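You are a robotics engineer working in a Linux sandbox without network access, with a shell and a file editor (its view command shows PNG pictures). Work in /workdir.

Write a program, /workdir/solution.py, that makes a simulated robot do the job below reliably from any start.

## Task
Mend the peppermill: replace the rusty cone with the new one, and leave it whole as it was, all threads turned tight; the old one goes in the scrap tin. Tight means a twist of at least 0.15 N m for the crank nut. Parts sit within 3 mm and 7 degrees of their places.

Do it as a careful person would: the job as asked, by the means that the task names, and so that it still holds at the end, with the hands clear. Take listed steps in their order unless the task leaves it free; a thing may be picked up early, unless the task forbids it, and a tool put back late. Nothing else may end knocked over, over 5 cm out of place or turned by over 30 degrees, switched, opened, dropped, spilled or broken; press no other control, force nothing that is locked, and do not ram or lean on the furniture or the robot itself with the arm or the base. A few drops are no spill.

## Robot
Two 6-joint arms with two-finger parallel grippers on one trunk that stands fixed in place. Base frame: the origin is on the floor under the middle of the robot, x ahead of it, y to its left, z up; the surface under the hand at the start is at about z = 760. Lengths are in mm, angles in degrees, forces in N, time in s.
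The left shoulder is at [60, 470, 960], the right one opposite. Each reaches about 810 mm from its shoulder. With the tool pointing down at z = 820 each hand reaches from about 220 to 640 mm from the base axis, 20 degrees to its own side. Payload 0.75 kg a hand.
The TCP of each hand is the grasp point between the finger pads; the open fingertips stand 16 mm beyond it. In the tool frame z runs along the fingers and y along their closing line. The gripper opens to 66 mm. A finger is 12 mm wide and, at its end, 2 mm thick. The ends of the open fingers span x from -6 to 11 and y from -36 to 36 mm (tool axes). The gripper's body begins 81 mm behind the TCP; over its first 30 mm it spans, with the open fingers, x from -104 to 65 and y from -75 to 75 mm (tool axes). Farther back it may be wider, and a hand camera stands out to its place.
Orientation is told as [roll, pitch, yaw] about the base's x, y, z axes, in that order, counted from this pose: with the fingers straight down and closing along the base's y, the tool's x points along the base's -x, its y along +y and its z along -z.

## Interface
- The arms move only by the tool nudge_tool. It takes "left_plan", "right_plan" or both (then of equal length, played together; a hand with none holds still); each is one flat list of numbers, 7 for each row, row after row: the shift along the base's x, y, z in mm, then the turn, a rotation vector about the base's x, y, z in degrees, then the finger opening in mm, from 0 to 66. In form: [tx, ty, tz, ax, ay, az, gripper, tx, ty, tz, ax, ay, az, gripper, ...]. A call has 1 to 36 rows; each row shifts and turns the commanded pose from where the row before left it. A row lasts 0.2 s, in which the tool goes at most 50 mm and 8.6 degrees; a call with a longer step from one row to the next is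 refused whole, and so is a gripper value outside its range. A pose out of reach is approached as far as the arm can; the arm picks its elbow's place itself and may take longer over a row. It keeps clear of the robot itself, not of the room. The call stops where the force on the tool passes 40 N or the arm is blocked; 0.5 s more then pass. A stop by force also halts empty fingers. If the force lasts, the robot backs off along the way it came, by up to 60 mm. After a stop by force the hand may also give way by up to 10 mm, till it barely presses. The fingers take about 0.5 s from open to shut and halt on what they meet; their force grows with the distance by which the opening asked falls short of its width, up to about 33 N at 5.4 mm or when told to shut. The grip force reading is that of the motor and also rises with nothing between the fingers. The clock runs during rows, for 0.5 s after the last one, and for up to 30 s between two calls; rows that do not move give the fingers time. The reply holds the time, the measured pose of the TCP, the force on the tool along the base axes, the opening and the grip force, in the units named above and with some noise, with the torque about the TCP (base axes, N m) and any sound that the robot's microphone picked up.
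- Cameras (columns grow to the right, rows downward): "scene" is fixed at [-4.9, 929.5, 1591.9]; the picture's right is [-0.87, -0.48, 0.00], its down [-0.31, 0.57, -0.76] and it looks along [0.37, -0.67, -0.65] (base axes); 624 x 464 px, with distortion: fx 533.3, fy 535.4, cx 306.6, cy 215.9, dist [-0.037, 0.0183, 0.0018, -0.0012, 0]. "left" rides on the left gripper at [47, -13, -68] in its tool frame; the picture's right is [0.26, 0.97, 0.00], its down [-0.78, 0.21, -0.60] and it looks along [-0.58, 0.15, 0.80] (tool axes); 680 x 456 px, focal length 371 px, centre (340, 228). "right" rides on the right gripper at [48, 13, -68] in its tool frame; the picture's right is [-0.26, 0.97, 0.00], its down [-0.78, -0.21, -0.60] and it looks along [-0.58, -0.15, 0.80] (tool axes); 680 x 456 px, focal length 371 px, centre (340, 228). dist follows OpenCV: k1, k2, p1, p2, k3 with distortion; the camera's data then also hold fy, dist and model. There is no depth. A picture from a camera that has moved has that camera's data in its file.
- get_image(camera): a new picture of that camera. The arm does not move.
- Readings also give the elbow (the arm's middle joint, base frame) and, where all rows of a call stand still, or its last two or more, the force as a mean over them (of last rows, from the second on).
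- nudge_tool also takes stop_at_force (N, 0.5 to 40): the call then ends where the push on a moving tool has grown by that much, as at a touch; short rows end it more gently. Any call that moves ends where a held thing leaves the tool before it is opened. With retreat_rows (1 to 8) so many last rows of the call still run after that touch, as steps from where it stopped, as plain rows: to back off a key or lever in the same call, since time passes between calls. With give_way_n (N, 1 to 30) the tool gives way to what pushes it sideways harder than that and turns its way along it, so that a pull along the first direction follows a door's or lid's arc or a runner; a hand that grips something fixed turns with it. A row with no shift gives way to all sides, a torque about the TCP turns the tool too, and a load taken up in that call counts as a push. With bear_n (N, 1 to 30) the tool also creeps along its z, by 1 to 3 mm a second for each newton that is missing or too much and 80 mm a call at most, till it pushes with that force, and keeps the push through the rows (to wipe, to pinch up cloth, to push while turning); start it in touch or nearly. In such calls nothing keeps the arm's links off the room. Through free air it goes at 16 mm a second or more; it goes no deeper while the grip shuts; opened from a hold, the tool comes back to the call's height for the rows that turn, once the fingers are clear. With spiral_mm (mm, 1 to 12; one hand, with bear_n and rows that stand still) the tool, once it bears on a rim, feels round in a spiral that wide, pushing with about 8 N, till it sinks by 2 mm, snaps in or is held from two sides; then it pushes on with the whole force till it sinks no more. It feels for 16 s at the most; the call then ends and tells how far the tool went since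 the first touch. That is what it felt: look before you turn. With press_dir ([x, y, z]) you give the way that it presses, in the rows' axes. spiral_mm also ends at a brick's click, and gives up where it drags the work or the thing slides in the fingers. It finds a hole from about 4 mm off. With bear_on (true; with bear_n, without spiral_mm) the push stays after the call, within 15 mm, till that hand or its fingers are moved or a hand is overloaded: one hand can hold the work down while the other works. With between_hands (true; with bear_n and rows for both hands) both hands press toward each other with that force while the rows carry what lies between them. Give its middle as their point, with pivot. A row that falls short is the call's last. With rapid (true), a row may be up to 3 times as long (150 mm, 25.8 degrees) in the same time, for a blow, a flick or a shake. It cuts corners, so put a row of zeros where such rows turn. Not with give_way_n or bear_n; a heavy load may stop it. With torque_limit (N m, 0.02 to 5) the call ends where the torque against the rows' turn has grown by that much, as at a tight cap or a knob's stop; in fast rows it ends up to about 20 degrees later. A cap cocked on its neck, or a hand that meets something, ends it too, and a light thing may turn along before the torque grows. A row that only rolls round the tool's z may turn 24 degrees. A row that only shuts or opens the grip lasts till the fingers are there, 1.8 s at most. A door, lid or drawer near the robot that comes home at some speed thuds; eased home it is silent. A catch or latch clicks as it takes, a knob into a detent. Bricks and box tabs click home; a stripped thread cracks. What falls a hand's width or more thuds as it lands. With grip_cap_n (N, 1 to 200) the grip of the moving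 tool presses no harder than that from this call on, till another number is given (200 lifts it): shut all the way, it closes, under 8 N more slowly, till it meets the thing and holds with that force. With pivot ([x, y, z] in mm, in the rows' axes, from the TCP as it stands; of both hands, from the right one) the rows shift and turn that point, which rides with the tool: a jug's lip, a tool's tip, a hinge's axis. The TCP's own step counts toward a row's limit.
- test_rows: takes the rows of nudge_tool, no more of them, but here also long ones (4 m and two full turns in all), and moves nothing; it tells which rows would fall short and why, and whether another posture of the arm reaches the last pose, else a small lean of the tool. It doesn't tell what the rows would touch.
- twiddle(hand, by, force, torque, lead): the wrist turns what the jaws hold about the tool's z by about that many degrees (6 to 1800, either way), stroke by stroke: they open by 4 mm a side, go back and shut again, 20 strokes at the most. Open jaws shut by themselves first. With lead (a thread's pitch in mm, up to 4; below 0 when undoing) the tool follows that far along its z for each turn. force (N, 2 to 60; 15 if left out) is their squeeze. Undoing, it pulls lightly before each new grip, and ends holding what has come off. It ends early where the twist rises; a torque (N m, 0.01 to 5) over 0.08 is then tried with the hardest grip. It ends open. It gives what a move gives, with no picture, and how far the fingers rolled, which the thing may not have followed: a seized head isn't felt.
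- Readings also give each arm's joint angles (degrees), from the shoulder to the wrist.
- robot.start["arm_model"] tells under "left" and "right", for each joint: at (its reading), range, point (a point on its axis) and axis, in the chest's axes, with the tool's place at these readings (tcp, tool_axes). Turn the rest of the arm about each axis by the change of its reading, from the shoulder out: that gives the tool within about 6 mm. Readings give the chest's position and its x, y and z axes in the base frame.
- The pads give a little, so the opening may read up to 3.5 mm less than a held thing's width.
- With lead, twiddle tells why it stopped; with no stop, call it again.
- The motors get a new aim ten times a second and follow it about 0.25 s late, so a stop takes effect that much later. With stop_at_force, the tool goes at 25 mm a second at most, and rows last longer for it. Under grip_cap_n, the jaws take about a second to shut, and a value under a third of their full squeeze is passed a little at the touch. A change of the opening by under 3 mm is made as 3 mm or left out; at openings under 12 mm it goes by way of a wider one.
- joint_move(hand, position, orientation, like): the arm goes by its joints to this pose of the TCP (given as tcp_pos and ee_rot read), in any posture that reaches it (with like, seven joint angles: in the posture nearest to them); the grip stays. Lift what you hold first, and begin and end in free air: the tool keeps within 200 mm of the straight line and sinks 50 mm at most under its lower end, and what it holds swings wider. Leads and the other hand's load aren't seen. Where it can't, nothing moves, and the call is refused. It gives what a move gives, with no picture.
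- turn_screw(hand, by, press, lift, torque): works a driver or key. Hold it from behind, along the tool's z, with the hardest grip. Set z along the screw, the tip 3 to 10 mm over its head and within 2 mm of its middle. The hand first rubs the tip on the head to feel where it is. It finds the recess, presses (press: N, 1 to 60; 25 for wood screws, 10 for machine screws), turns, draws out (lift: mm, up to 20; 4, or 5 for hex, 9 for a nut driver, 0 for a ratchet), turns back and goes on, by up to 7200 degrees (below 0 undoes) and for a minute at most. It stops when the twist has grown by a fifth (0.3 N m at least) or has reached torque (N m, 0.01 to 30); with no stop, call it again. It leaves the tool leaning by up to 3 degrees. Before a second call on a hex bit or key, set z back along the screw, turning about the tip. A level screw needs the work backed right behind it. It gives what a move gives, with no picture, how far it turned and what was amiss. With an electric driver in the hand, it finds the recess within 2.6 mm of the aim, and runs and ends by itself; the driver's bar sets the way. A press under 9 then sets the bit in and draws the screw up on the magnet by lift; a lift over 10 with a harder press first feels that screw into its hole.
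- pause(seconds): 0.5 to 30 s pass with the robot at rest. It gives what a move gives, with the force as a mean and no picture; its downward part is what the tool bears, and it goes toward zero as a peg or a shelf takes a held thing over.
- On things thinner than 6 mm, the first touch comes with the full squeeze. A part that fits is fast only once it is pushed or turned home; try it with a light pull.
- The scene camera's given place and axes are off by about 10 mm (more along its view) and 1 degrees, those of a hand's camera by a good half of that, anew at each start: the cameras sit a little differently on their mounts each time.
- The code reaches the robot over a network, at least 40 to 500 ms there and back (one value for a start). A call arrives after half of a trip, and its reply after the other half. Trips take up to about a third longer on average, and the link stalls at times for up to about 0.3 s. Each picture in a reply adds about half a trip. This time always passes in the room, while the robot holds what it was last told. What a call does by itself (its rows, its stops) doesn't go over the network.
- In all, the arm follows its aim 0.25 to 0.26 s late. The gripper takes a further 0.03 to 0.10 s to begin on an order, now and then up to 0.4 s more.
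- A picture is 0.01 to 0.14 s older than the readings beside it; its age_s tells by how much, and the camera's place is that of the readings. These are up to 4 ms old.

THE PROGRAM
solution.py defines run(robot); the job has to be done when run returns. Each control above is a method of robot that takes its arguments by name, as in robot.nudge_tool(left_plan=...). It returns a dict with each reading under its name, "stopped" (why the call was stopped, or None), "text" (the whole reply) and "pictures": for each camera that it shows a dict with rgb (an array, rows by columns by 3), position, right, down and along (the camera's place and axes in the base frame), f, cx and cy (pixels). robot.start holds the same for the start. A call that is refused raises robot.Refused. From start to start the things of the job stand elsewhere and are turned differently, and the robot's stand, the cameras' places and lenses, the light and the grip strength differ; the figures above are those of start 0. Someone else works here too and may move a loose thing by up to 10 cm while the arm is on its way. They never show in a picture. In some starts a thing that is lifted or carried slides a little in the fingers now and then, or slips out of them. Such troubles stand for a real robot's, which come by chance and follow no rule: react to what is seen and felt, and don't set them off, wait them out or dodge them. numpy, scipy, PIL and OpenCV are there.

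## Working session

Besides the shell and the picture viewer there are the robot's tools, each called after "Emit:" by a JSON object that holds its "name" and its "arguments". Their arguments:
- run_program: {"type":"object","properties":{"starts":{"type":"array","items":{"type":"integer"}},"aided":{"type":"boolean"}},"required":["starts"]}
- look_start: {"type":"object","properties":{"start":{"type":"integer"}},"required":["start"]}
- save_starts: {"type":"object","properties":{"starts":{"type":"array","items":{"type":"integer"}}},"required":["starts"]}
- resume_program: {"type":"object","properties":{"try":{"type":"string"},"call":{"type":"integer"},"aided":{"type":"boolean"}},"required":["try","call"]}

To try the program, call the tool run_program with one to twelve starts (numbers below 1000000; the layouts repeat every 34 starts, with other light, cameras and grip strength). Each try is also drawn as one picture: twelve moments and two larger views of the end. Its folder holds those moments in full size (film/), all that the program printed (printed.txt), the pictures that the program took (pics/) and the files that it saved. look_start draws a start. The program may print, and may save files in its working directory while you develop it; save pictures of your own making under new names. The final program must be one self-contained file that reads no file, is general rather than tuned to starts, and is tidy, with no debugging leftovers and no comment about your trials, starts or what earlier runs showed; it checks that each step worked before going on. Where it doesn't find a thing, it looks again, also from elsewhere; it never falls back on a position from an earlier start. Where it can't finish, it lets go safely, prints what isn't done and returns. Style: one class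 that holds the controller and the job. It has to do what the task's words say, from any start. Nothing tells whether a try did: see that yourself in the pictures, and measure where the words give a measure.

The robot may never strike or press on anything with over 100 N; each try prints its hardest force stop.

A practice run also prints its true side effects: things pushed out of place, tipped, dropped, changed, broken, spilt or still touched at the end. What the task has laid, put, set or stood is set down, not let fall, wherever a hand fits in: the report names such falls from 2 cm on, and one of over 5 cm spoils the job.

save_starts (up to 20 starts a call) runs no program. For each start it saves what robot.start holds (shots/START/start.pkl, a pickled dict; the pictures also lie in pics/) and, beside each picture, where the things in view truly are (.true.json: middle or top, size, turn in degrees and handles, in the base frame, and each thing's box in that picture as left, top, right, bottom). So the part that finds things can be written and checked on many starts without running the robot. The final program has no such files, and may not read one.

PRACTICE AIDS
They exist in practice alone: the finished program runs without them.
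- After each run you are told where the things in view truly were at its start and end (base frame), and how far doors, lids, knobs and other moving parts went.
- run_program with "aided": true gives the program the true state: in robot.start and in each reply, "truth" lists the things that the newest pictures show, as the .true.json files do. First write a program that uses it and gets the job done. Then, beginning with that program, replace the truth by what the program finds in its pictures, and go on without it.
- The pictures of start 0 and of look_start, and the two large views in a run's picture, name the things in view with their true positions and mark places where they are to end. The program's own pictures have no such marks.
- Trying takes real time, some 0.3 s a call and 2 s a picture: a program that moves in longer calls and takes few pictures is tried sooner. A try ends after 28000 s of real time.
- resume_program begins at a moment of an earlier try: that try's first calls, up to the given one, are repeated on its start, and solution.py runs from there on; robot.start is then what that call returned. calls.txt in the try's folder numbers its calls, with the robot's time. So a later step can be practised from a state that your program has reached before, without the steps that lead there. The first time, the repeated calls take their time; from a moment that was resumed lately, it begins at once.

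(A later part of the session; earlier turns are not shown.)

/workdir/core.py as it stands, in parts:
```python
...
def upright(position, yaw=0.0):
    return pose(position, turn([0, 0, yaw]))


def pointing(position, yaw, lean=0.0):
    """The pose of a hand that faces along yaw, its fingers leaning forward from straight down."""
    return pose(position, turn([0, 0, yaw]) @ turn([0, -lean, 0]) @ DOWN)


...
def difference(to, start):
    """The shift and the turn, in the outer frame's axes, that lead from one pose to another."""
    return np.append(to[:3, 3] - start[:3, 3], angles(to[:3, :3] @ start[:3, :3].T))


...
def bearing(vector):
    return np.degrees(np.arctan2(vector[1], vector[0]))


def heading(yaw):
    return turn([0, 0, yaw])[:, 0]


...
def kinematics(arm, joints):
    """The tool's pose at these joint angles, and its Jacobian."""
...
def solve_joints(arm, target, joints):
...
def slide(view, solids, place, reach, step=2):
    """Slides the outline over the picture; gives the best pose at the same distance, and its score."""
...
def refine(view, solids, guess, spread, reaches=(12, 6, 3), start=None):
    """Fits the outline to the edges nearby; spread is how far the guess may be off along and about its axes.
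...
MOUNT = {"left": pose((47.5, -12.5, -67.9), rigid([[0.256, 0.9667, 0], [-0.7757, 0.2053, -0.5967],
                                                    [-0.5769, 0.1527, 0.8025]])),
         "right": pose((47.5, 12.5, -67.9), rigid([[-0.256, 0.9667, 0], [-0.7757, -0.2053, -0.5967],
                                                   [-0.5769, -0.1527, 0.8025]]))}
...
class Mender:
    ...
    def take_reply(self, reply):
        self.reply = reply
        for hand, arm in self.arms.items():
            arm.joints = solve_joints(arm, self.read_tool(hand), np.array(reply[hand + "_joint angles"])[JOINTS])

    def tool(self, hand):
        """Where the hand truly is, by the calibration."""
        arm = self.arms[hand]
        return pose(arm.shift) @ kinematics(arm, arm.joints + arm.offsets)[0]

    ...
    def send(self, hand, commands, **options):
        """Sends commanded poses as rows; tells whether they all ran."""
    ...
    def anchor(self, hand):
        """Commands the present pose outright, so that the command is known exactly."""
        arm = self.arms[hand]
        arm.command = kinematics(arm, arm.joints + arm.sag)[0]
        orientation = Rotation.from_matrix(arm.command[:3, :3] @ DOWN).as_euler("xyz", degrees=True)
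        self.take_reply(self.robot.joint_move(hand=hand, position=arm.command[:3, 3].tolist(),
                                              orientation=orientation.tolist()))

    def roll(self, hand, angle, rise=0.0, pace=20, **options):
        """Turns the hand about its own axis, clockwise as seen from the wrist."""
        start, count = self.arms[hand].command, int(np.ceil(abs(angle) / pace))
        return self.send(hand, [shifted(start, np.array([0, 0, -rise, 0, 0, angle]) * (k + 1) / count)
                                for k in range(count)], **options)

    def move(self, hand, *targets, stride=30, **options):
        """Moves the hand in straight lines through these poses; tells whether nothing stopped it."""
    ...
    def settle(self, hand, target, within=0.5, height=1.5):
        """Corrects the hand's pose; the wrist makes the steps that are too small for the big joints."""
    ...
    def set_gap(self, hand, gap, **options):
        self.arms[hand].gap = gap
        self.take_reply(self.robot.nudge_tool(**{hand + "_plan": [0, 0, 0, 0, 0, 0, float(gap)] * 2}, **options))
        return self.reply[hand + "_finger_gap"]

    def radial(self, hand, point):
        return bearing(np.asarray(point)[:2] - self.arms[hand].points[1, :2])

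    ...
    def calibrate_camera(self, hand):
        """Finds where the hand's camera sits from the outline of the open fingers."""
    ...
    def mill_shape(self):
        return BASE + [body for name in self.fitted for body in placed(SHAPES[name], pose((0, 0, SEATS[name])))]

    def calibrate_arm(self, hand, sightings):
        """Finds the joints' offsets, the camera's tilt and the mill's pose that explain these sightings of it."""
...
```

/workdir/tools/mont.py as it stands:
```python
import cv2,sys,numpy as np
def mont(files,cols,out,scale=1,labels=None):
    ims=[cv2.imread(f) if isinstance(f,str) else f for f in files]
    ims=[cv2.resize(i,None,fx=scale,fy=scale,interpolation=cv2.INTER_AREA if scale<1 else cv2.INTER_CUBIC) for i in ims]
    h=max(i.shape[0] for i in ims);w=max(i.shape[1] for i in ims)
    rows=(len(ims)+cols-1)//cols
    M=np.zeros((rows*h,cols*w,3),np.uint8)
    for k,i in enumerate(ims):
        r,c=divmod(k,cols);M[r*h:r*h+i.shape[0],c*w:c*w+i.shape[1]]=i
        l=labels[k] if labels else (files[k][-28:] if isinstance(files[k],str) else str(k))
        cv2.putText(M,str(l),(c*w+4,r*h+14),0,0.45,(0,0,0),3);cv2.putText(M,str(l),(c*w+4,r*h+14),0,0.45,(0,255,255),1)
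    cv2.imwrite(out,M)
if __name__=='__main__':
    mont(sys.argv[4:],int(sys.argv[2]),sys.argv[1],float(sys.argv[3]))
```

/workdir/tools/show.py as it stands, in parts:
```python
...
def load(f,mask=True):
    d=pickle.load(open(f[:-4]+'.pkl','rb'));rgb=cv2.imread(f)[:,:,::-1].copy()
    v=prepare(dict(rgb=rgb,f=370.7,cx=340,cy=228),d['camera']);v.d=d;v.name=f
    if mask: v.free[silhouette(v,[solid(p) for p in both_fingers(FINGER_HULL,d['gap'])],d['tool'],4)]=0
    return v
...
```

View /workdir/start0/pics/000_scene.png

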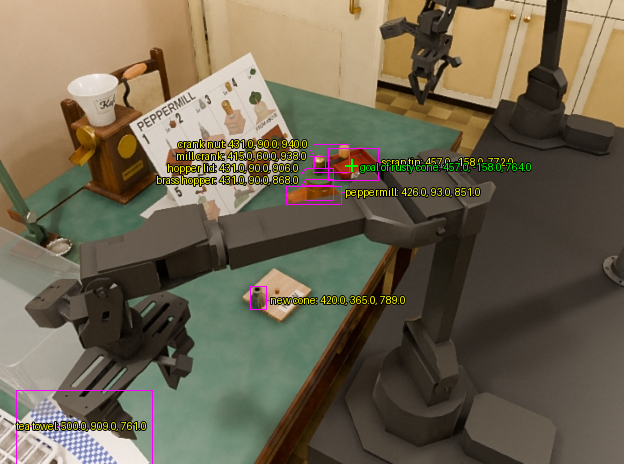

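```bash
cd /workdir; cat runs/008_start1/log.txt | cut -c1-260; ls runs/008_start1 runs/008_start1/film; cat shots/1/pics/*scene*.true.json | head -c 3500
```

```text
#1 anch t 0.9 p [ 307.   175.5 1064. ] err None F [0.7, -0.8, 4.4] gap 66.0 0.0
fingers 0.8157521231295723 [-0.3 -3.1  3.8 -0.   0.2 -0.5]
sc 0.46 [-0.  -0.  -0.   3.  -1.3 -0. ] [410.4 119.5 761.4] -84.26626643823506
sc 0.54 [-0.  -0.5 -0.1  2.6 -0.7 -1.3] [407.3 120.5 764.1] -85.64733373945744
sc 0.53 [-0.  -0.2 -0.1  2.8 -0.9 -1.1] [408.4 119.5 762.4] -85.43534151112303
sc 0.47 [ 0.  -0.   0.   2.8 -1.2 -1. ] [409.  119.1 760.2] -85.34190683567175
sc 0.52 [ 0.   0.   0.   2.8 -1.3 -1. ] [409.2 119.  760. ] -85.32120966123271
[[-0.1  0.3 -0.8 -0.1 -0.1 -0.1]
 [ 0.4  0.3  0.7  0.2  0.1 -0. ]
 [ 0.1 -0.9  0.1  0.1  0.1  0. ]
 [-0.2  0.1  0.2  0.   0.1  0. ]
 [-0.1 -0.2 -0.4 -0.1 -0.1  0. ]]
#14 above t 27.9 p [409.  119.4 969.9] err [-0.3  0.4 -5.1  0.5  0.4  0.4] F [-7.7, 7.3, -1.8] gap 66.0 0.1
#17 settled t 31.3 p [409.3 119.4 974.3] err [ 0.1  0.4 -0.7  0.3 -0.  -0.2] F [-0.5, 0.6, -3.6] gap 66.0 0.1
[ 0.  -1.1 -0.6  0.   0.1 -0.1] [  45.2   28.6   65.2   -3.    87.5 -149.2]
#19 at t 34.7 p [408.6 118.2 950.8] err [-0.7 -0.8  1.3 -0.4 -0.2 -0.1] F [0.9, -1.0, 3.7] gap 36.0 0.0
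#20 settled t 35.8 p [408.9 118.8 949.4] err [-0.4 -0.2 -0.1 -0.2 -0.2 -0.1] F [0.2, -0.5, 2.3] gap 36.0 0.0
#21 free [ -0.3   0.4 186.9] tilt [0.1 0.1] q6 -144.1 lag [ 0.2 -0.4 -0.7 -0.1  0.3  0.4] [0.09, 0.05, -0.08] [0.6, 0.0, 1.9] 36.0
#22 free [  0.3   1.2 186.8] tilt [0.2 0.4] q6 -148.1 lag [ 0.2 -0.5 -0.6  0.2  0.2 -0.6] [-0.01, 0.0, 0.11] [-1.4, 1.4, 0.7] 36.0
#23 shut [  0.2   0.5 186.5] tilt [0.3 0.2] q6 -148.2 lag [ 0.2 -0.5 -0.7  0.1  0.4 -0.5] [-0.14, 0.05, 0.04] [0.8, -0.1, 3.0] 21.4
#24 r [  0.2   0.6 186.5] tilt [0.2 0.2] q6 -147.3 lag [ 0.2 -0.5 -0.7  0.1  0.3  0.7] [0.03, 0.12, -0.26] [0.5, -0.2, 4.4] 21.4
#25 r [  0.2   0.6 186.5] tilt [0.3 0.3] q6 -145.6 lag [ 0.2 -0.5 -0.8  0.2  0.5  0.9] [0.07, 0.1, -0.22] [0.9, -0.9, 4.1] 21.4
#26 r [  0.2   0.7 186.5] tilt [0.3 0.3] q6 -143.4 lag [ 0.2 -0.5 -0.7  0.2  0.4  0.7] [0.08, 0.07, -0.22] [0.5, 0.2, 3.9] 21.4
#27 r [  0.2   0.7 186.6] tilt [0.3 0.3] q6 -141.4 lag [ 0.1 -0.5 -0.7  0.2  0.3  0.7] [0.05, 0.07, -0.2] [1.2, 0.6, 3.8] 21.4
#28 r [  0.2   0.7 186.6] tilt [0.3 0.3] q6 -139.2 lag [ 0.2 -0.5 -0.7  0.2  0.4  0.5] [0.07, 0.08, -0.23] [-0.2, 1.1, 3.2] 21.4
#29 r [  0.2   0.7 186.6] tilt [0.3 0.3] q6 -137.4 lag [ 0.2 -0.5 -0.7  0.2  0.3  0.7] [0.09, 0.1, -0.22] [0.9, -0.4, 3.5] 21.4
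#30 r [  0.2   0.8 186.6] tilt [0.3 0.3] q6 -135.1 lag [ 0.1 -0.5 -0.7  0.3  0.4  0.5] [0.07, 0.05, -0.21] [0.2, -0.1, 2.3] 21.4
#31 r [  0.2   0.8 186.6] tilt [0.4 0.3] q6 -133.3 lag [ 0.1 -0.4 -0.8  0.2  0.4  0.7] [0.14, 0.01, -0.2] [2.2, -0.1, 4.0] 21.4
#32 r [  0.2   0.9 186.6] tilt [0.2 0.2] q6 -131.2 lag [ 0.2 -0.5 -0.7  0.1  0.4  0.6] [0.14, 0.24, -0.17] [2.7, -2.6, 4.7] 21.4
#33 r [  0.2   0.9 186.6] tilt [0.3 0.3] q6 -129.0 lag [ 0.2 -0.4 -0.8  0.2  0.4  0.3] [0.1, 0.15, -0.16] [2.6, -0.9, 5.3] 21.4
#34 r [  0.2   0.9 186.6] tilt [0.3 0.3] q6 -127.1 lag [ 0.2 -0.4 -0.8  0.2  0.4  0.4] [0.12, 0.2, -0.16] [3.5, -1.6, 3.7] 21.4
#35 r [  0.2   1.  186.6] tilt [0.3 0.3] q6 -125.0 lag [ 0.2 -0.5 -0.8  0.2  0.4  0.3] [0.08, 0.18, -0.11] [3.3, -2.3, 4.3] 21.4
#36 big [ -0.6  -0.2 187.2] tilt [-0.1  0.2] q6 150.5 lag [ 0.1 -0.6 -0.5 -0.1  0.1  0.8] [-0.09, 0.09, -0.17] [-2.9, 4.0, -1.0] 21.4
     truth crank nut [410.0, 128.0, 941.0] yaw -144.0 tilt 0
     truth mill crank [415.0, 95.0, 937.0] yaw -80.0 tilt 2
#39 back [  0.2  -0.1 186.3] tilt [0.2 0.3] q6 -147.9 lag [ 0.1 -0.7 -0.6  0.1  0.4 -0.8] [0.09, 0.04, 0.09] [3.0, -3.4, 1.8] 36.2
  #41 nudge_tool stopped in row 12 (left hand): the held thing left the tool; the commanded pose is now the measured one ['stopped in row 12 (left hand): the held thing left the tool; the commanded pose is now the measured one']
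#41 big [ -7.8  -4.6 186.3] tilt [-0.8  0.4] q6 69.9 lag [0. 0. 0. 0. 0. 0.] [0.12, 0.03, 0.07] [3.3, -3.2, 1.0] 0.0
     truth crank nut [424.0, 119.0, 942.0] yaw 85.0 tilt 0
     truth mill crank [429.0, 85.0, 936.0] yaw -82.0 tilt 4
  #44 nudge_tool None ['left hand out of reach, approached as far as the arm can: row 13 (row 13: joint 6 at its end (1 is at the shoulder); short by 1.0 mm and 14.0 degrees)']
#44 back [  6.2   5.4 189.6] tilt [-0.4  2.8] q6 -174.5 lag [0. 0. 0. 0. 0. 0.] [-0.12, 0.11, 0.23] [9.4, -4.1, 5.1] 35.5
#46 big [-10.5  -7.  187.2] tilt [-2.5  3.3] q6 123.7 lag [-1.9 -0.9  0.8 -1.2 -1.7  1.8] [0.05, 0.11, -0.14] [3.5, -4.9, 6.1] 0.0
     truth crank nut [407.0, 95.0, 942.0] yaw 71.0 tilt 0
     truth mill crank [411.0, 61.0, 936.0] yaw -85.0 tilt 4
#49 back [ -1.   -1.6 189.5] tilt [-0.4  2.7] q6 -174.2 lag [-1.1  0.1 -0.4 -0.1  0.4 -0.2] [-0.16, -0.1, 0.16] [2.4, -0.4, 0.9] 35.8
#51 big [ -9.   -6.9 189.1] tilt [-2.2  3.2] q6 123.5 lag [-1.8 -0.9  0.8 -1.1 -1.5  2. ] [-0.05, -0.09, -0.08] [-0.6, 1.7, -0.2] 0.0
     truth crank nut [402.0, 94.0, 942.0] yaw 172.0 tilt 0
     truth mill crank [407.0, 60.0, 936.0] yaw -83.0 tilt 5
#54 back [ -0.1  -0.9 188.1] tilt [-0.7  2.9] q6 -174.8 lag [-0.9 -0.3 -0.3 -0.2  0.3  0.4] [-0.12, -0.12, 0.19] [5.8, -3.4, 0.2] 35.5
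#56 big [ -8.7  -6.7 188.2] tilt [-2.3  3.4] q6 123.6 lag [-1.8 -1.1  0.7 -1.  -1.4  1.9] [0.08, 0.04, -0.1] [5.3, -6.5, 1.7] 0.0
     truth crank nut [397.0, 93.0, 942.0] yaw -78.0 tilt 0
     truth mill crank [403.0, 59.0, 936.0] yaw -82.0 tilt 6
#59 back [ -0.2   0.3 188.8] tilt [-0.7  3.4] q6 -174.3 lag [-1.  -0.3 -0.3  0.1  0.  -0.2] [-0.18, -0.07, 0.16] [4.2, -0.8, 0.2] 35.5
#61 big [ -9.6  -7.3 189.4] tilt [-2.3  3.4] q6 123.8 lag [-1.9 -1.   0.6 -1.  -1.4  1.7] [0.01, 0.01, -0.11] [4.8, -6.6, 0.6] 0.0
     truth crank nut [394.0, 93.0, 943.0] yaw 16.0 tilt 0
     truth mill crank [399.0, 59.0, 935.0] yaw -83.0 tilt 7
#64 back [ -0.4  -0.8 190. ] tilt [-0.6  3. ] q6 -174.5 lag [-1.  -0.2 -0.6 -0.   0.5 -0. ] [-0.04, -0.08, 0.19] [5.6, -2.9, 1.6] 35.5
#66 big [ -8.8  -7.3 191.9] tilt [-2.3  3.2] q6 123.6 lag [-1.7 -1.   0.8 -1.2 -1.5  1.9] [0.04, 0.07, -0.11] [5.3, -7.0, 1.7] 0.0
     truth crank nut [392.0, 93.0, 943.0] yaw 97.0 tilt 0
     truth mill crank [397.0, 58.0, 935.0] yaw -83.0 tilt 7
#69 back [ -1.4  -1.2 190.1] tilt [-0.8  3.2] q6 -174.3 lag [-1.1 -0.4 -0.5 -0.1  0.3 -0.2] [0.08, 0.08, 0.23] [9.2, -6.4, 1.9] 35.5
#71 big [ -9.2  -7.2 191.6] tilt [-2.4  3.4] q6 123.7 lag [-1.8 -1.1  0.7 -1.1 -1.4  1.8] [0.07, 0.06, -0.1] [7.5, -6.8, 1.5] 0.0
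     truth crank nut [391.0, 93.0, 943.0] yaw 177.0 tilt 0
     truth peppermill [385.0, 92.0, 851.0] yaw -83.0 tilt 0
     truth mill crank [395.0, 58.0, 935.0] yaw -83.0 tilt 8
runs/008_start1:
calls.pkl
calls.txt
film
film.png
log.txt
pics
printed.txt
solution.py
v004.pkl
v004.png
v005.pkl
v005.png
v007.pkl
v007.png
v009.pkl
v009.png
v011.pkl
v011.png
v013.pkl
v013.png
v072.pkl
v072.png

runs/008_start1/film:
00_0s.png
01_15s.png
02_28s.png
03_40s.png
04_54s.png
05_66s.png
06_71s.png
07_81s.png
08_92s.png
09_103s.png
10_117s.png
11_128s.png
{"time_s": 0.0, "things": [{"name": "peppermill", "centre": [404.0, 128.0, 851.0], "size": [114.0, 126.0, 183.0], "yaw": -84.0, "tilt": 0, "foot_top_z": [760.0, 943.0], "box": [230, 255, 321, 356]}, {"name": "new cone", "centre": [467.0, 307.0, 789.0], "size": [34.0, 34.0, 38.0], "yaw": 153.0, "tilt": 0, "foot_top_z": [770.0, 808.0], "box": [177, 381, 204, 414]}, {"name": "brass hopper", "centre": [410.0, 128.0, 868.0], "size": [60.0, 60.0, 60.0], "yaw": -84.0, "tilt": 0, "foot_top_z": [838.0, 898.0], "box": [254, 264, 297, 301]}, {"name": "hopper lid", "centre": [410.0, 128.0, 906.0], "size": [62.0, 62.0, 28.0], "yaw": -84.0, "tilt": 0, "foot_top_z": [892.0, 920.0], "box": [253, 243, 297, 275]}, {"name": "mill crank", "centre": [413.0, 95.0, 938.0], "size": [87.0, 22.0, 35.0], "yaw": -84.0, "tilt": 0, "foot_top_z": [920.0, 955.0], "box": [266, 195, 294, 253]}, {"name": "crank nut", "centre": [410.0, 128.0, 940.0], "size": [24.0, 24.0, 20.0], "yaw": -84.0, "tilt": 0, "foot_top_z": [930.0, 950.0], "box": [266, 227, 284, 247]}, {"name": "scrap", "top": [465.0, -164.0, 764.0], "size": [104.0, 84.0], "yaw": -102.0}, {"name": "spares board", "centre": [445.0, 308.0, 771.0], "size": [100.0, 100.0, 22.0], "yaw": -115.0, "tilt": 0, "foot_top_z":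 [760.0, 782.0], "box": [154, 364, 257, 462]}, {"name": "scrap tin", "centre": [465.0, -164.0, 772.0], "size": [110.0, 90.0, 25.0], "yaw": -102.0, "tilt": 0, "foot_top_z": [760.0, 785.0], "box": [271, 169, 317, 220]}]}
```

```bash
cd /workdir; python3 tools/mont.py v/a.png 2 1 runs/008_start1/v005.png runs/008_start1/v011.png runs/008_start1/v013.png runs/008_start1/v072.png; ls runs/008_start1/pics | head -40
```

```text
000_left.json
000_left.png
000_right.json
000_right.png
000_scene.json
000_scene.png
005_left.json
005_left.png
006_left.json
006_left.png
008_left.json
008_left.png
011_left.json
011_left.png
013_left.json
013_left.png
016_left.json
016_left.png
046_left.json
046_left.png
053_left.json
053_left.png
060_left.json
060_left.png
067_left.json
067_left.png
074_left.json
074_left.png
080_left.json
080_left.png
087_left.json
087_left.png
092_left.json
092_left.png
```

View /workdir/v/a.png

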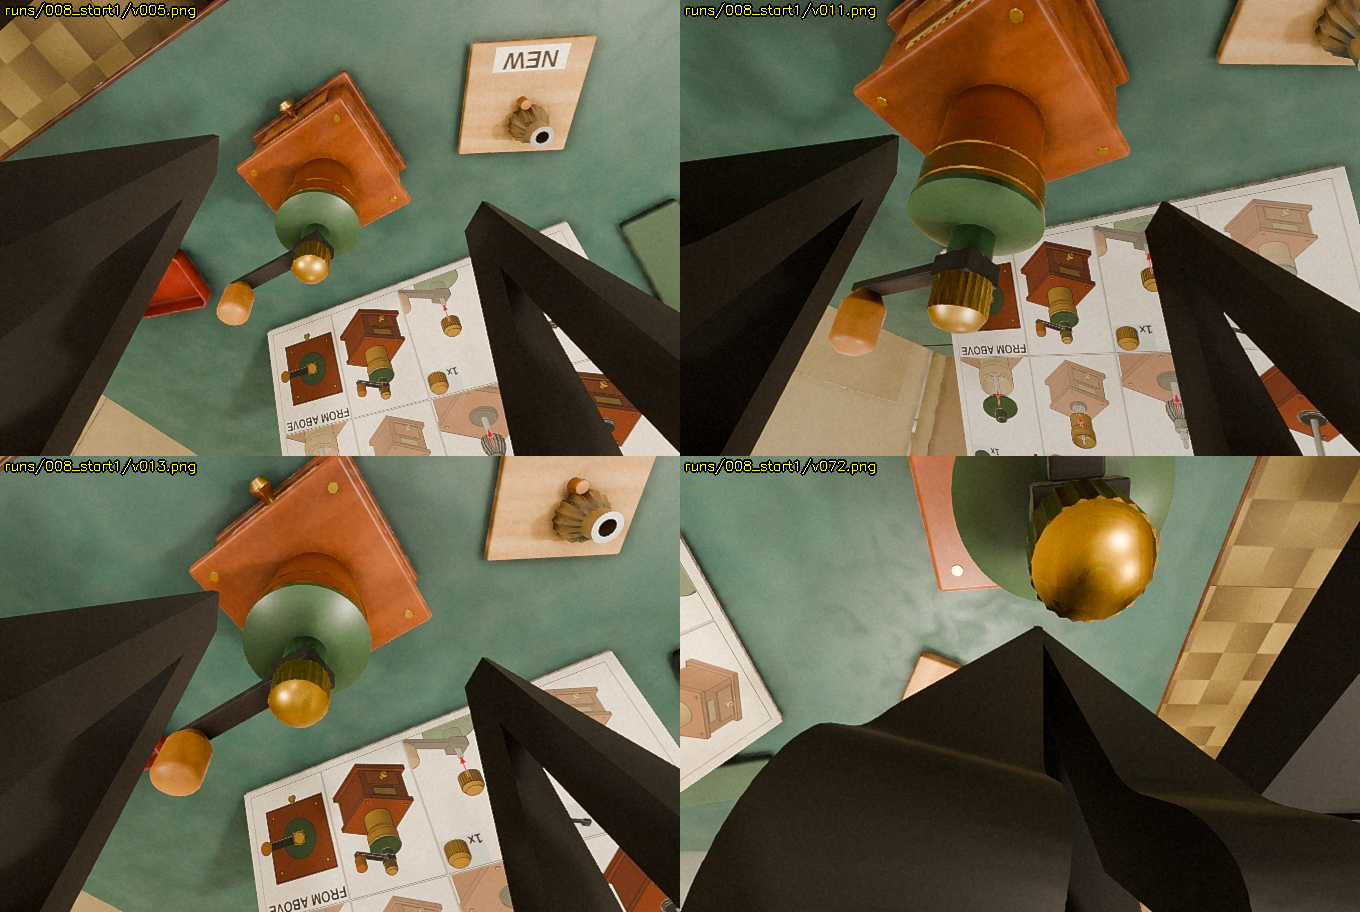

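```bash
cd /workdir; head -12 runs/008_start1/calls.txt | cut -c1-200; tail -2 runs/008_start1/calls.txt | cut -c1-200; python3 - <<'E'
import pickle,json,glob,numpy as np
c=pickle.load(open('runs/008_start1/calls.pkl','rb'));print(len(c));print(c[20][2]['text']);print(c[20][2].keys())
o=[]
for s in range(34):
    T={}
    for f in glob.glob(f'shots/{s}/pics/*.true.json'):
        for t in json.load(open(f))['things']:T[t['name']]=t
    st=pickle.load(open(f'shots/{s}/start.pkl','rb'))
    sh=np.array(st['arm_model']['left']['point'][1])+st['chest position']
    p=T.get('crank nut',T.get('brass hopper'))
    o.append((s,int(np.linalg.norm(np.array(p['centre'][:2])-sh[:2])) if p else None))
print(o,sh)
E
```

```text
1 0.9 s joint_move
2 3.4 s nudge_tool
3 5.8 s nudge_tool
4 6.0 s get_image
5 7.2 s get_image
6 10.5 s nudge_tool
7 10.7 s get_image
8 15.4 s nudge_tool
9 15.6 s get_image
10 18.6 s nudge_tool
11 18.8 s get_image
12 21.3 s nudge_tool
71 127.6 s nudge_tool
72 127.8 s get_image
72
t: 36.8
left_tcp_pos: [412.8, 129.2, 947.5]
left_ee_rot: [-3.1, 0.7, 170.3]
left_ft_force: [0.6, 0.0, 1.9]
left_moment: [0.09, 0.05, -0.08]
left_finger_gap: 36.0
left_grip_force: 0.0
left_joint angles: [45.2, 29.2, 0.0, 69.6, -3.0, 82.4, -144.1]
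left_elbow: [199.9, 329.0, 1192.9]
right_tcp_pos: [276.9, -302.3, 1069.6]
right_ee_rot: [0.7, 0.2, -0.2]
right_ft_force: [0.9, 1.0, 0.1]
right_moment: [-0.04, -0.04, -0.07]
right_finger_gap: 66.0
right_grip_force: 0.1
right_joint angles: [37.2, -16.2, 0.0, 105.3, 0.7, 90.7, 37.4]
right_elbow: [39.0, -485.9, 1264.8]
left joints allow a turn about the tool's z of: [30.0, -310.0]
chest position: [0.3, 0.0, 959.8]
chest axes: [[1.0, 0.0, 0.0], [0.0, 1.0, 0.0], [0.0, 0.0, 1.0]]
dict_keys(['stopped', 'text', 't', 'left_tcp_pos', 'left_ee_rot', 'left_ft_force', 'left_moment', 'left_finger_gap', 'left_grip_force', 'left_joint angles', 'left_elbow', 'right_tcp_pos', 'right_ee_rot', 'right_ft_force', 'right_moment', 'right_finger_gap', 'right_grip_force', 'right_joint angles', 'right_elbow', "left joints allow a turn about the tool's z of", 'chest position', 'chest axes', 'truth'])
[(0, 531), (1, 489), (2, 572), (3, 507), (4, 546), (5, 519), (6, 474), (7, 485), (8, 543), (9, 506), (10, 497), (11, 505), (12, 453), (13, 469), (14, 486), (15, 523), (16, 479), (17, 503), (18, 544), (19, 500), (20, 545), (21, 487), (22, 486), (23, 525), (24, 480), (25, 525), (26, 507), (27, 494), (28, 500), (29, 541), (30, 548), (31, 495), (32, 537), (33, 486)] [ 60.  470.  960.1]
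```

```bash
cd /workdir; cat > build.sh <<'E'
#!/bin/bash
# build.sh [exp-file] [state.pkl]: dev build;  build.sh final: final build
cd /workdir
cat src/[a-e]_*.py > core.py
if [ "$1" = final ]; then cp core.py solution.py; else
  cat core.py src/dev.py src/${1:-exp}.py > solution.py
  if [ -n "$2" ]; then echo "STATE = '$(base64 -w0 $2)'" >> solution.py; fi
fi
python3 -m py_compile solution.py
E
cat > src/dev.py <<'E'


import pickle, time, base64
np.set_printoptions(suppress=True, precision=1, linewidth=200)
STATE = None
LOG = open('log.txt', 'w', buffering=1)
def log(*a): print(*a, file=LOG)
class Spy:
    def __init__(s, r): s.r = r; s.start = r.start; s.Refused = r.Refused; s.T = {}; s.n = 0; s.tr(r.start); s.calls = []
    def tr(s, r):
        for t in r.get('truth', []): s.T[t['name']] = t
    def __getattr__(s, k):
        def f(**a):
            r = getattr(s.r, k)(**a); s.n += 1; s.tr(r)
            s.calls.append((s.n, k, a, {x: y for x, y in r.items() if x != 'pictures'}))
            x = [t for t in r['text'].split('\n') if not t.startswith(('left_', 'right_', 'chest', 't:', 'left joints', 'right joints', 'taken'))]
            if x or r['stopped']: log('  #%d' % s.n, k, x)
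            return r
        return f
class Dev(Mender):
    def look(s, hand, *a, **k):
        v = super().look(hand, *a, **k); v.name = 'v%03d' % s.robot.n; s.lastname = v.name
        cv2.imwrite(v.name + '.png', (v.rgb[:, :, ::-1] * 255).round().astype(np.uint8))
        pickle.dump(dict(camera=v.camera, tool=s.tool(hand), joints=v.joints, gap=s.reply[hand + '_finger_gap'], mill=s.mill, table=s.table, truth=dict(s.robot.T), hand=hand, fitted=list(s.fitted), mount=s.arms[hand].mount, grip=getattr(s.arms[hand], 'grip', None), places=dict(getattr(s, 'places', {}))), open(v.name + '.pkl', 'wb'))
        return v
    def scene(s):
        cv2.imwrite('s%03d.png' % (s.robot.n + 1), np.asarray(s.robot.get_image(camera='scene')['pictures']['scene']['rgb'])[:, :, ::-1])
    def st(s, tag, hand='left', target=None):
        t = s.tool(hand); A = s.arms[hand]
        log('#%d' % s.robot.n, tag, 't', s.reply['t'], 'p', t[:3, 3] - (0 if s.mill is None else s.mill[:3, 3]), *(() if target is None else ('err', difference(t, target))), 'lag', solve_joints(A, A.command, A.joints) - A.joints, 'F', s.reply[hand + '_ft_force'], 'Mz', s.reply[hand + '_moment'][2], 'gap', s.reply[hand + '_finger_gap'])
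    def truth(s, *names):
        log('     truth', *['%s %s y%d t%d;' % (n, np.array(t['centre']).astype(int), t['yaw'], t['tilt']) for n in names for t in [s.robot.T.get(n)] if t])
    def save(s, tag=''):
        d = {k: v for k, v in s.__dict__.items() if k != 'robot'}
        d['reply'] = {k: v for k, v in d['reply'].items() if k != 'pictures'}
        pickle.dump((d, s.robot.n, s.robot.T), open('state_%d.pkl' % s.robot.n, 'wb')); log('== saved', s.robot.n, tag)
def run(robot):
    spy = Spy(robot)
    if STATE:
        m = Dev.__new__(Dev); d, spy.n, T = pickle.loads(base64.b64decode(STATE)); m.__dict__.update(d); m.robot = spy; spy.T = {**T, **spy.T}
    else: m = Dev(spy)
    try: exp(m, 'left')
    finally: pickle.dump(m.robot.calls, open('calls.pkl', 'wb'))
def calib(m, L):
    t = m.robot.T['brass hopper']; m.mill = upright(t['centre'][:2] + [760], t['yaw'])
    m.anchor(L)
    m.move('right', pointing((280, -300, 1066), 0))
    c = m.mill[:3, 3]; r = m.radial(L, c); S = []
    for k, (dy, back, z, lean) in enumerate([(0, 110, 300, 0), (-50, 70, 235, 0), (45, 70, 235, 0), (0, 70, 190, 22), (0, 40, 235, 0)]):
        m.move(L, pointing(c - heading(r + dy) * back + [0, 0, z], r + dy, lean))
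        if k == 0: log('fingers', m.calibrate_camera(L), difference(m.arms[L].mount, MOUNT[L]))
        v = m.look(L); sh = m.mill_shape()
        p = slide(v, sh, m.mill, 60)[0] if k < 2 else m.mill
        p, sc = refine(v, sh, p, (10, 10, 10, 4, 4, 4) if k < 2 else (3, 3, 3, 1, 1, 1), (16, 10, 6, 3) if k < 2 else (10, 5, 3))
        S.append((v.joints, inv(v.camera) @ p)); mount = m.arms[L].mount
        e = m.calibrate_arm(L, S)
        if k < 4: m.arms[L].mount = mount
    log('sc %.2f' % sc, m.arms[L].offsets, m.mill[:3, 3], bearing(m.mill[:, 0]), np.abs(e).max(0))
E
cat > src/exp.py <<'E'
def exp(m, L):
    calib(m, L); A = m.arms[L]; m.save('calib')
    c = m.mill[:3, 3]; r = m.radial(L, c)
    def relax():
        m.send(L, [kinematics(A, A.joints + A.sag)[0]])
    def pause(t=1): m.take_reply(m.robot.pause(seconds=t)); m.st('pause')
    T = pointing(c + [0, 0, 225], r - 135); m.move(L, T); m.st('above', L, T); pause(); m.settle(L, T); m.st('settled', L, T); pause(); pause(3)
    m.set_gap(L, 36); m.st('gap')
    T = pointing(c + [0, 0, 205], r - 135); m.move(L, T, stride=8); m.st('at', L, T); pause(); m.settle(L, T, height=1); m.st('settled', L, T); pause()
    m.roll(L, -5); m.st('roll'); m.roll(L, 5); m.st('roll')
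    T = pointing(c + [0, 0, 191], r - 135); m.move(L, T, stride=8); m.st('at', L, T); m.settle(L, T, height=1); m.st('settled', L, T); relax(); m.st('relaxed', L, T); log(A.sag)
    m.roll(L, -5); m.st('roll'); m.roll(L, 5); m.st('roll'); m.save('at nut')
    for k in range(3):
        m.set_gap(L, 0); m.st('shut')
        if not m.roll(L, -270, 0.9): break
        m.st('turned'); m.set_gap(L, 36); m.st('open'); m.roll(L, 270); m.st('back'); m.look(L); m.truth('crank nut', 'mill crank')
    m.save()
E
./build.sh exp
```

```text
(no output)
```

Emit:
{"name": "run_program", "arguments": {"starts": [1], "aided": true}}

```text
start 1: the program ran to its end; ended at 92 s after 54 calls; force stops 0; side effects: none; picture: runs/009_start1/film.png
truly, at the start (base frame, mm): peppermill middle [404.0, 128.0, 851.0], turned -84.0 degrees; new cone middle [467.0, 307.0, 789.0], turned 153.0 degrees; brass hopper middle [410.0, 128.0, 868.0], turned -84.0 degrees; hopper lid middle [410.0, 128.0, 906.0], turned -84.0 degrees; mill crank middle [413.0, 95.0, 938.0], turned -84.0 degrees; crank nut middle [410.0, 128.0, 940.0], turned -84.0 degrees; scrap top [465.0, -164.0, 764.0], turned -102.0 degrees; spares board middle [445.0, 308.0, 771.0], turned -115.0 degrees; scrap tin middle [465.0, -164.0, 772.0], turned -102.0 degrees
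truly, at the end (base frame, mm): peppermill middle [403.0, 127.0, 851.0], turned -83.0 degrees; new cone middle [467.0, 307.0, 789.0], turned 153.0 degrees; brass hopper middle [409.0, 127.0, 868.0], turned -83.0 degrees; hopper lid middle [409.0, 127.0, 906.0], turned -83.0 degrees; mill crank middle [414.0, 93.0, 935.0], turned -82.0 degrees; crank nut middle [409.0, 127.0, 943.0], turned 4.0 degrees; scrap top [465.0, -164.0, 764.0], turned -102.0 degrees; spares board middle [445.0, 308.0, 771.0], turned -115.0 degrees; peppermill leaflet middle [708.0, 115.0, 893.0], turned -88.0 degrees; scrap tin middle [465.0, -164.0, 772.0], turned -102.0 degrees
```

```bash
cd /workdir; d=$(ls -d runs/* | tail -1); echo $d; cat $d/log.txt | cut -c1-220
```

```text
runs/009_start1
fingers 0.8144762332210174 [-0.3 -3.1  3.8  0.   0.2 -0.5]
sc 0.53 [ 0.   0.   0.1  2.8 -1.4 -0.9] [409.3 119.1 759.6] -85.25502678579774 [0.4 0.9 0.8 0.2 0.1 0.1]
== saved 13 calib
#14 above t 27.4 p [  1.   -0.3 222. ] err [ 1.  -0.3 -3.   0.1  0.2  0. ] lag [ 0.4 -0.6 -0.7 -0.   0.  -0.4] F [-7.8, 7.5, -2.2] Mz 0.1 gap 66.0
#15 pause t 29.1 p [  1.1  -0.5 222.2] lag [ 0.4 -0.6 -0.6 -0.  -0.1 -0.4] F [-7.0, 6.9, -2.3] Mz 0.13 gap 66.0
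#22 settled t 37.0 p [ -1.    0.4 225.2] err [-1.   0.4  0.2  0.4  0.1  0.1] lag [ 0.3 -0.8 -0.3  0.  -0.4 -0. ] F [-7.3, 8.5, -2.3] Mz 0.1 gap 66.0
#23 pause t 38.8 p [ -0.9   0.2 225.3] lag [ 0.3 -0.8 -0.2  0.  -0.4 -0. ] F [-7.0, 6.6, -2.3] Mz 0.1 gap 66.0
#24 pause t 42.6 p [ -0.8  -0.1 225.4] lag [ 0.3 -0.9 -0.1  0.  -0.5 -0.1] F [-6.0, 5.4, -1.3] Mz 0.07 gap 66.0
#25 gap t 44.4 p [ -0.1  -1.2 225.4] lag [ 0.3 -0.9 -0.2 -0.1 -0.   0. ] F [-2.7, 1.4, 0.3] Mz -0.02 gap 36.0
#26 at t 46.0 p [ -1.2  -0.6 205.1] err [-1.2 -0.6  0.1 -0.   0.  -0.1] lag [ 0.1 -0.8  0.1  0.  -0.2 -0. ] F [-1.5, 1.4, 0.9] Mz -0.02 gap 36.0
#27 pause t 47.7 p [ -1.2  -0.5 204.8] lag [ 0.1 -0.8  0.1  0.1 -0.2  0.1] F [-2.0, 2.1, 0.7] Mz -0.03 gap 36.0
#32 settled t 53.5 p [ -0.2   0.1 205.8] err [-0.2  0.1  0.8  0.1  0.1  0.1] lag [-0.1 -0.9 -0.2  0.1 -0.5  0. ] F [-4.8, 3.7, -0.3] Mz 0.08 gap 36.0
#33 pause t 55.2 p [  0.    0.1 205.8] lag [-0.1 -0.9 -0.2  0.1 -0.5  0. ] F [-3.6, 2.8, 0.1] Mz 0.05 gap 36.0
#34 roll t 56.2 p [  0.7  -0.  205.7] lag [-0.  -0.8 -0.3  0.1 -0.2  0.7] F [0.5, -0.4, 0.9] Mz -0.08 gap 36.0
#35 roll t 57.1 p [  1.   -0.3 205.7] lag [-0.  -0.9 -0.3  0.2 -0.1 -0.4] F [-3.6, 3.0, -0.7] Mz 0.13 gap 36.0
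#36 at t 58.5 p [ -0.2   0.  191.6] err [-0.2  0.   0.6 -0.1 -0.   0. ] lag [-0.  -0.6  0.2  0.1 -0.3 -0.4] F [0.3, -1.3, 3.1] Mz 0.08 gap 36.0
#36 settled t 58.5 p [ -0.2   0.  191.6] err [-0.2  0.   0.6 -0.1 -0.   0. ] lag [-0.  -0.6  0.2  0.1 -0.3 -0.4] F [0.3, -1.3, 3.1] Mz 0.08 gap 36.0
#37 relaxed t 59.5 p [ -0.2  -0.3 191.4] err [-0.2 -0.3  0.4 -0.2  0.1 -0.2] lag [ 0.2 -1.4 -0.1 -0.1 -0.2  0.1] F [1.0, -1.6, -0.4] Mz 0.09 gap 36.0
[ 0.1 -1.4 -0.1  0.1 -0.3 -0.2]
#38 roll t 60.4 p [  0.3   0.  191.4] lag [ 0.1 -1.4 -0.1  0.2 -0.2  0.6] F [2.1, -1.8, 0.1] Mz -0.12 gap 36.0
#39 roll t 61.3 p [ -0.2  -0.5 191.4] lag [ 0.2 -1.3 -0.2 -0.1 -0.1 -0.4] F [2.7, -3.1, -0.1] Mz 0.11 gap 36.0
== saved 39 at nut
#40 shut t 62.7 p [  0.    0.1 191.4] lag [ 0.2 -1.3 -0.2  0.  -0.1 -0.3] F [2.8, -3.7, 0.4] Mz 0.11 gap 22.8
#41 turned t 66.3 p [ -1.  -1. 192.] lag [ 0.  -1.3 -0.3  0.  -0.   0.6] F [-1.6, 0.1, 0.1] Mz -0.14 gap 22.8
#42 open t 67.7 p [ -1.8  -0.7 191.9] lag [ 0.  -1.3 -0.4 -0.1 -0.1  0.3] F [-2.2, 1.4, -2.5] Mz -0.1 gap 35.8
#43 back t 71.2 p [ -1.1  -0.5 192.5] lag [ 0.1 -1.3 -0.3  0.  -0.1 -0.5] F [2.1, -2.1, 0.0] Mz 0.1 gap 35.8
     truth crank nut [409 127 941] y-175 t0; mill crank [414  94 937] y-81 t2;
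#45 shut t 73.0 p [ -1.   -0.2 192.5] lag [ 0.1 -1.3 -0.3 -0.1 -0.2  0. ] F [-1.1, 1.0, -1.5] Mz 0.12 gap 22.8
#46 turned t 76.5 p [ -1.2  -0.4 193.1] lag [ 0.1 -1.4 -0.2 -0.  -0.3  0.7] F [-6.2, 5.5, -2.8] Mz -0.13 gap 22.8
#47 open t 77.8 p [ -0.8   0.5 193.7] lag [ 0.1 -1.3 -0.1  0.2 -0.5  0.3] F [-3.3, 3.4, -2.6] Mz -0.09 gap 35.8
#48 back t 81.4 p [ -0.7  -0.2 194. ] lag [ 0.1 -1.3 -0.1  0.1 -0.4 -0.6] F [2.6, -2.1, 0.0] Mz 0.1 gap 35.8
     truth crank nut [409 127 942] y95 t0; mill crank [415  93 936] y-80 t4;
#50 shut t 83.2 p [ -0.6  -0.1 194.1] lag [ 0.1 -1.3 -0.1  0.1 -0.4 -0.2] F [0.0, -1.1, 0.2] Mz 0.06 gap 22.8
#51 turned t 86.7 p [ -1.4  -0.6 195.1] lag [ 0.  -1.3 -0.  -0.  -0.5  0.9] F [0.6, 0.3, -2.4] Mz -0.13 gap 22.8
#52 open t 88.0 p [ -0.9  -0.2 195.1] lag [ 0.  -1.3 -0.1  0.2 -0.4  0.5] F [1.8, -1.7, 0.1] Mz -0.11 gap 35.8
#53 back t 91.7 p [ -0.6  -0.7 195. ] lag [ 0.1 -1.3 -0.   0.  -0.3 -0.3] F [2.4, -2.1, -0.1] Mz 0.06 gap 35.8
     truth crank nut [409 127 943] y4 t0; mill crank [414  93 935] y-82 t6;
== saved 54 
```

```bash
cd /workdir; cat > src/exp.py <<'E'
def exp(m, L):
    A = m.arms[L]
    for k in range(9):
        m.set_gap(L, 0); m.st('shut')
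        if not m.roll(L, -270, 0.9): break
        m.st('turned'); m.look(L); m.truth('crank nut', 'mill crank'); m.save()
        m.set_gap(L, 36); m.roll(L, 270); m.st('back'); m.look(L); m.truth('crank nut', 'mill crank')
    m.save()
E
./build.sh exp runs/009_start1/state_54.pkl
```

```text
(no output)
```

Emit:
{"name": "resume_program", "arguments": {"try": "009_start1", "call": 54, "aided": true}}

```text
start 1: the program ran to its end; ended at 188 s after 54 calls; force stops 0; side effects: none; picture: runs/010_start1/film.png
truly, at the start (base frame, mm): peppermill middle [404.0, 128.0, 851.0], turned -84.0 degrees; new cone middle [467.0, 307.0, 789.0], turned 153.0 degrees; brass hopper middle [410.0, 128.0, 868.0], turned -84.0 degrees; hopper lid middle [410.0, 128.0, 906.0], turned -84.0 degrees; mill crank middle [413.0, 95.0, 938.0], turned -84.0 degrees; crank nut middle [410.0, 128.0, 940.0], turned -84.0 degrees; scrap top [465.0, -164.0, 764.0], turned -102.0 degrees; spares board middle [445.0, 308.0, 771.0], turned -115.0 degrees; scrap tin middle [465.0, -164.0, 772.0], turned -102.0 degrees
truly, at the end (base frame, mm): peppermill middle [403.0, 126.0, 851.0], turned -83.0 degrees; new cone middle [467.0, 307.0, 789.0], turned 153.0 degrees; brass hopper middle [408.0, 126.0, 868.0], turned -83.0 degrees; hopper lid middle [408.0, 127.0, 906.0], turned -83.0 degrees; mill crank middle [413.0, 91.0, 933.0], turned -83.0 degrees; crank nut middle [409.0, 127.0, 946.0], turned -175.0 degrees; scrap top [465.0, -164.0, 764.0], turned -102.0 degrees; spares board middle [445.0, 308.0, 771.0], turned -115.0 degrees; peppermill leaflet middle [708.0, 115.0, 893.0], turned -88.0 degrees; scrap tin middle [465.0, -164.0, 772.0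], turned -102.0 degrees
```

```bash
cd /workdir; d=$(ls -d runs/* | tail -1); echo $d; cat $d/log.txt | cut -c1-220 | sed 's/lag \[[^]]*\]//'
```

```text
runs/010_start1
#55 shut t 93.4 p [ -0.9  -0.2 195.5]  F [1.4, -1.2, -0.1] Mz -0.03 gap 22.8
#56 turned t 96.9 p [ -1.2  -0.3 196.1]  F [-2.1, 1.6, -0.6] Mz -0.16 gap 22.8
     truth crank nut [409 127 943] y-87 t0; mill crank [413  93 934] y-83 t8;
== saved 57 
#59 back t 102.5 p [ -0.9  -0.5 197.1]  F [-0.9, 1.5, -2.0] Mz 0.09 gap 35.8
     truth crank nut [409 127 943] y-87 t0; mill crank [413  93 934] y-83 t8;
#61 shut t 104.2 p [ -1.2  -0.3 197.2]  F [-2.4, 3.2, 0.0] Mz -0.06 gap 22.8
#62 turned t 107.8 p [ -1.   -0.2 197.7]  F [0.3, -0.8, -0.1] Mz -0.15 gap 22.8
     truth crank nut [409 127 944] y-178 t0; mill crank [413  92 934] y-83 t10;
== saved 63 
#65 back t 113.1 p [ -0.2  -0.9 197.9]  F [6.3, -6.0, 2.1] Mz 0.11 gap 35.8
     truth crank nut [409 127 944] y-178 t0; mill crank [413  92 934] y-83 t10;
#67 shut t 114.9 p [ -0.1  -0.5 198. ]  F [0.4, -1.0, -0.3] Mz 0.09 gap 22.8
#68 turned t 118.5 p [ -1.4  -1.2 198.7]  F [1.0, -1.5, -0.1] Mz -0.12 gap 22.8
     truth crank nut [409 127 945] y91 t0; mill crank [413  92 934] y-83 t11;
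== saved 69 
#71 back t 123.8 p [ -1.1  -1.1 199.7]  F [2.2, -3.4, 1.1] Mz 0.12 gap 36.0
     truth crank nut [409 127 945] y91 t0; mill crank [413  92 934] y-83 t11;
#73 shut t 125.5 p [ -1.1  -0.6 199.8]  F [1.1, -1.4, -0.2] Mz 0.0 gap 22.8
#74 turned t 129.0 p [ -1.4  -1.  200.3]  F [-0.5, -0.2, -0.8] Mz -0.1 gap 22.8
     truth crank nut [409 127 946] y-1 t0; mill crank [413  92 934] y-83 t11;
== saved 75 
#77 back t 134.5 p [ -1.1  -0.6 200.7]  F [-2.2, 2.1, -2.6] Mz 0.1 gap 36.0
     truth crank nut [409 127 946] y-1 t0; mill crank [413  92 934] y-83 t11;
#79 shut t 136.2 p [ -1.1  -0.6 200.8]  F [-3.1, 2.6, -1.0] Mz 0.13 gap 22.8
#80 turned t 139.8 p [ -1.7  -0.8 201.7]  F [-1.3, 1.5, 0.3] Mz -0.1 gap 22.8
     truth crank nut [409 127 946] y-92 t0; mill crank [413  92 934] y-83 t11;
== saved 81 
#83 back t 145.2 p [ -1.1  -1.  201.9]  F [-0.3, -0.9, -1.6] Mz 0.08 gap 35.8
     truth crank nut [409 127 946] y-92 t0; mill crank [413  92 934] y-83 t11;
#85 shut t 146.9 p [ -1.   -0.6 202. ]  F [-3.2, 2.4, 0.2] Mz 0.01 gap 22.8
#86 turned t 150.5 p [ -1.3  -1.1 203.6]  F [-0.6, -0.2, -1.4] Mz -0.06 gap 22.8
     truth crank nut [409 127 948] y177 t0; mill crank [413  92 934] y-83 t11;
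== saved 87 
#89 back t 155.8 p [ -0.4  -1.8 203.7]  F [5.0, -5.7, 1.3] Mz 0.09 gap 35.8
     truth crank nut [409 127 946] y177 t0; mill crank [413  92 934] y-83 t11;
#91 shut t 157.7 p [ -0.2  -0.7 203.9]  F [2.1, -2.3, 0.1] Mz -0.02 gap 22.8
#92 turned t 161.2 p [ -0.9  -1.3 205.8]  F [2.9, -4.0, 0.8] Mz -0.11 gap 22.8
     truth crank nut [410 127 949] y86 t1; mill crank [413  92 934] y-83 t11;
== saved 93 
#95 back t 166.6 p [ -0.6  -1.  206. ]  F [-0.5, 0.2, -0.5] Mz 0.07 gap 35.8
     truth crank nut [409 127 946] y88 t0; mill crank [413  92 934] y-83 t11;
#97 shut t 168.2 p [  0.3  -0.8 211.5]  F [-2.0, 2.3, 2.4] Mz 0.07 gap 0.0
#98 turned t 171.8 p [  1.6   0.7 211.6]  F [0.7, -0.7, 2.5] Mz -0.13 gap 0.0
     truth crank nut [409 126 946] y141 t0; mill crank [413  91 933] y-83 t11;
== saved 99 
#101 back t 177.1 p [  0.4  -0.2 209.6]  F [-0.3, 1.4, -0.6] Mz 0.09 gap 36.0
     truth crank nut [409 127 946] y144 t0; mill crank [413  91 933] y-83 t11;
#103 shut t 178.8 p [  0.3  -0.3 212. ]  F [-2.0, 2.2, 0.6] Mz 0.12 gap 0.0
#104 turned t 182.3 p [  0.3   0.3 211.5]  F [-0.7, 1.3, 0.9] Mz -0.1 gap 0.0
     truth crank nut [409 126 946] y-176 t0; mill crank [413  91 933] y-83 t11;
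== saved 105 
#107 back t 187.7 p [  1.1   0.4 211.8]  F [-2.5, 2.1, -0.7] Mz 0.14 gap 36.0
     truth crank nut [409 127 946] y-175 t0; mill crank [413  91 933] y-83 t11;
== saved 108 
```

```bash
cd /workdir; d=runs/010_start1; python3 tools/mont.py v/a.png 2 1 $d/v081.png $d/v084.png $d/v093.png $d/v108.png
```

```text
(no output)
```

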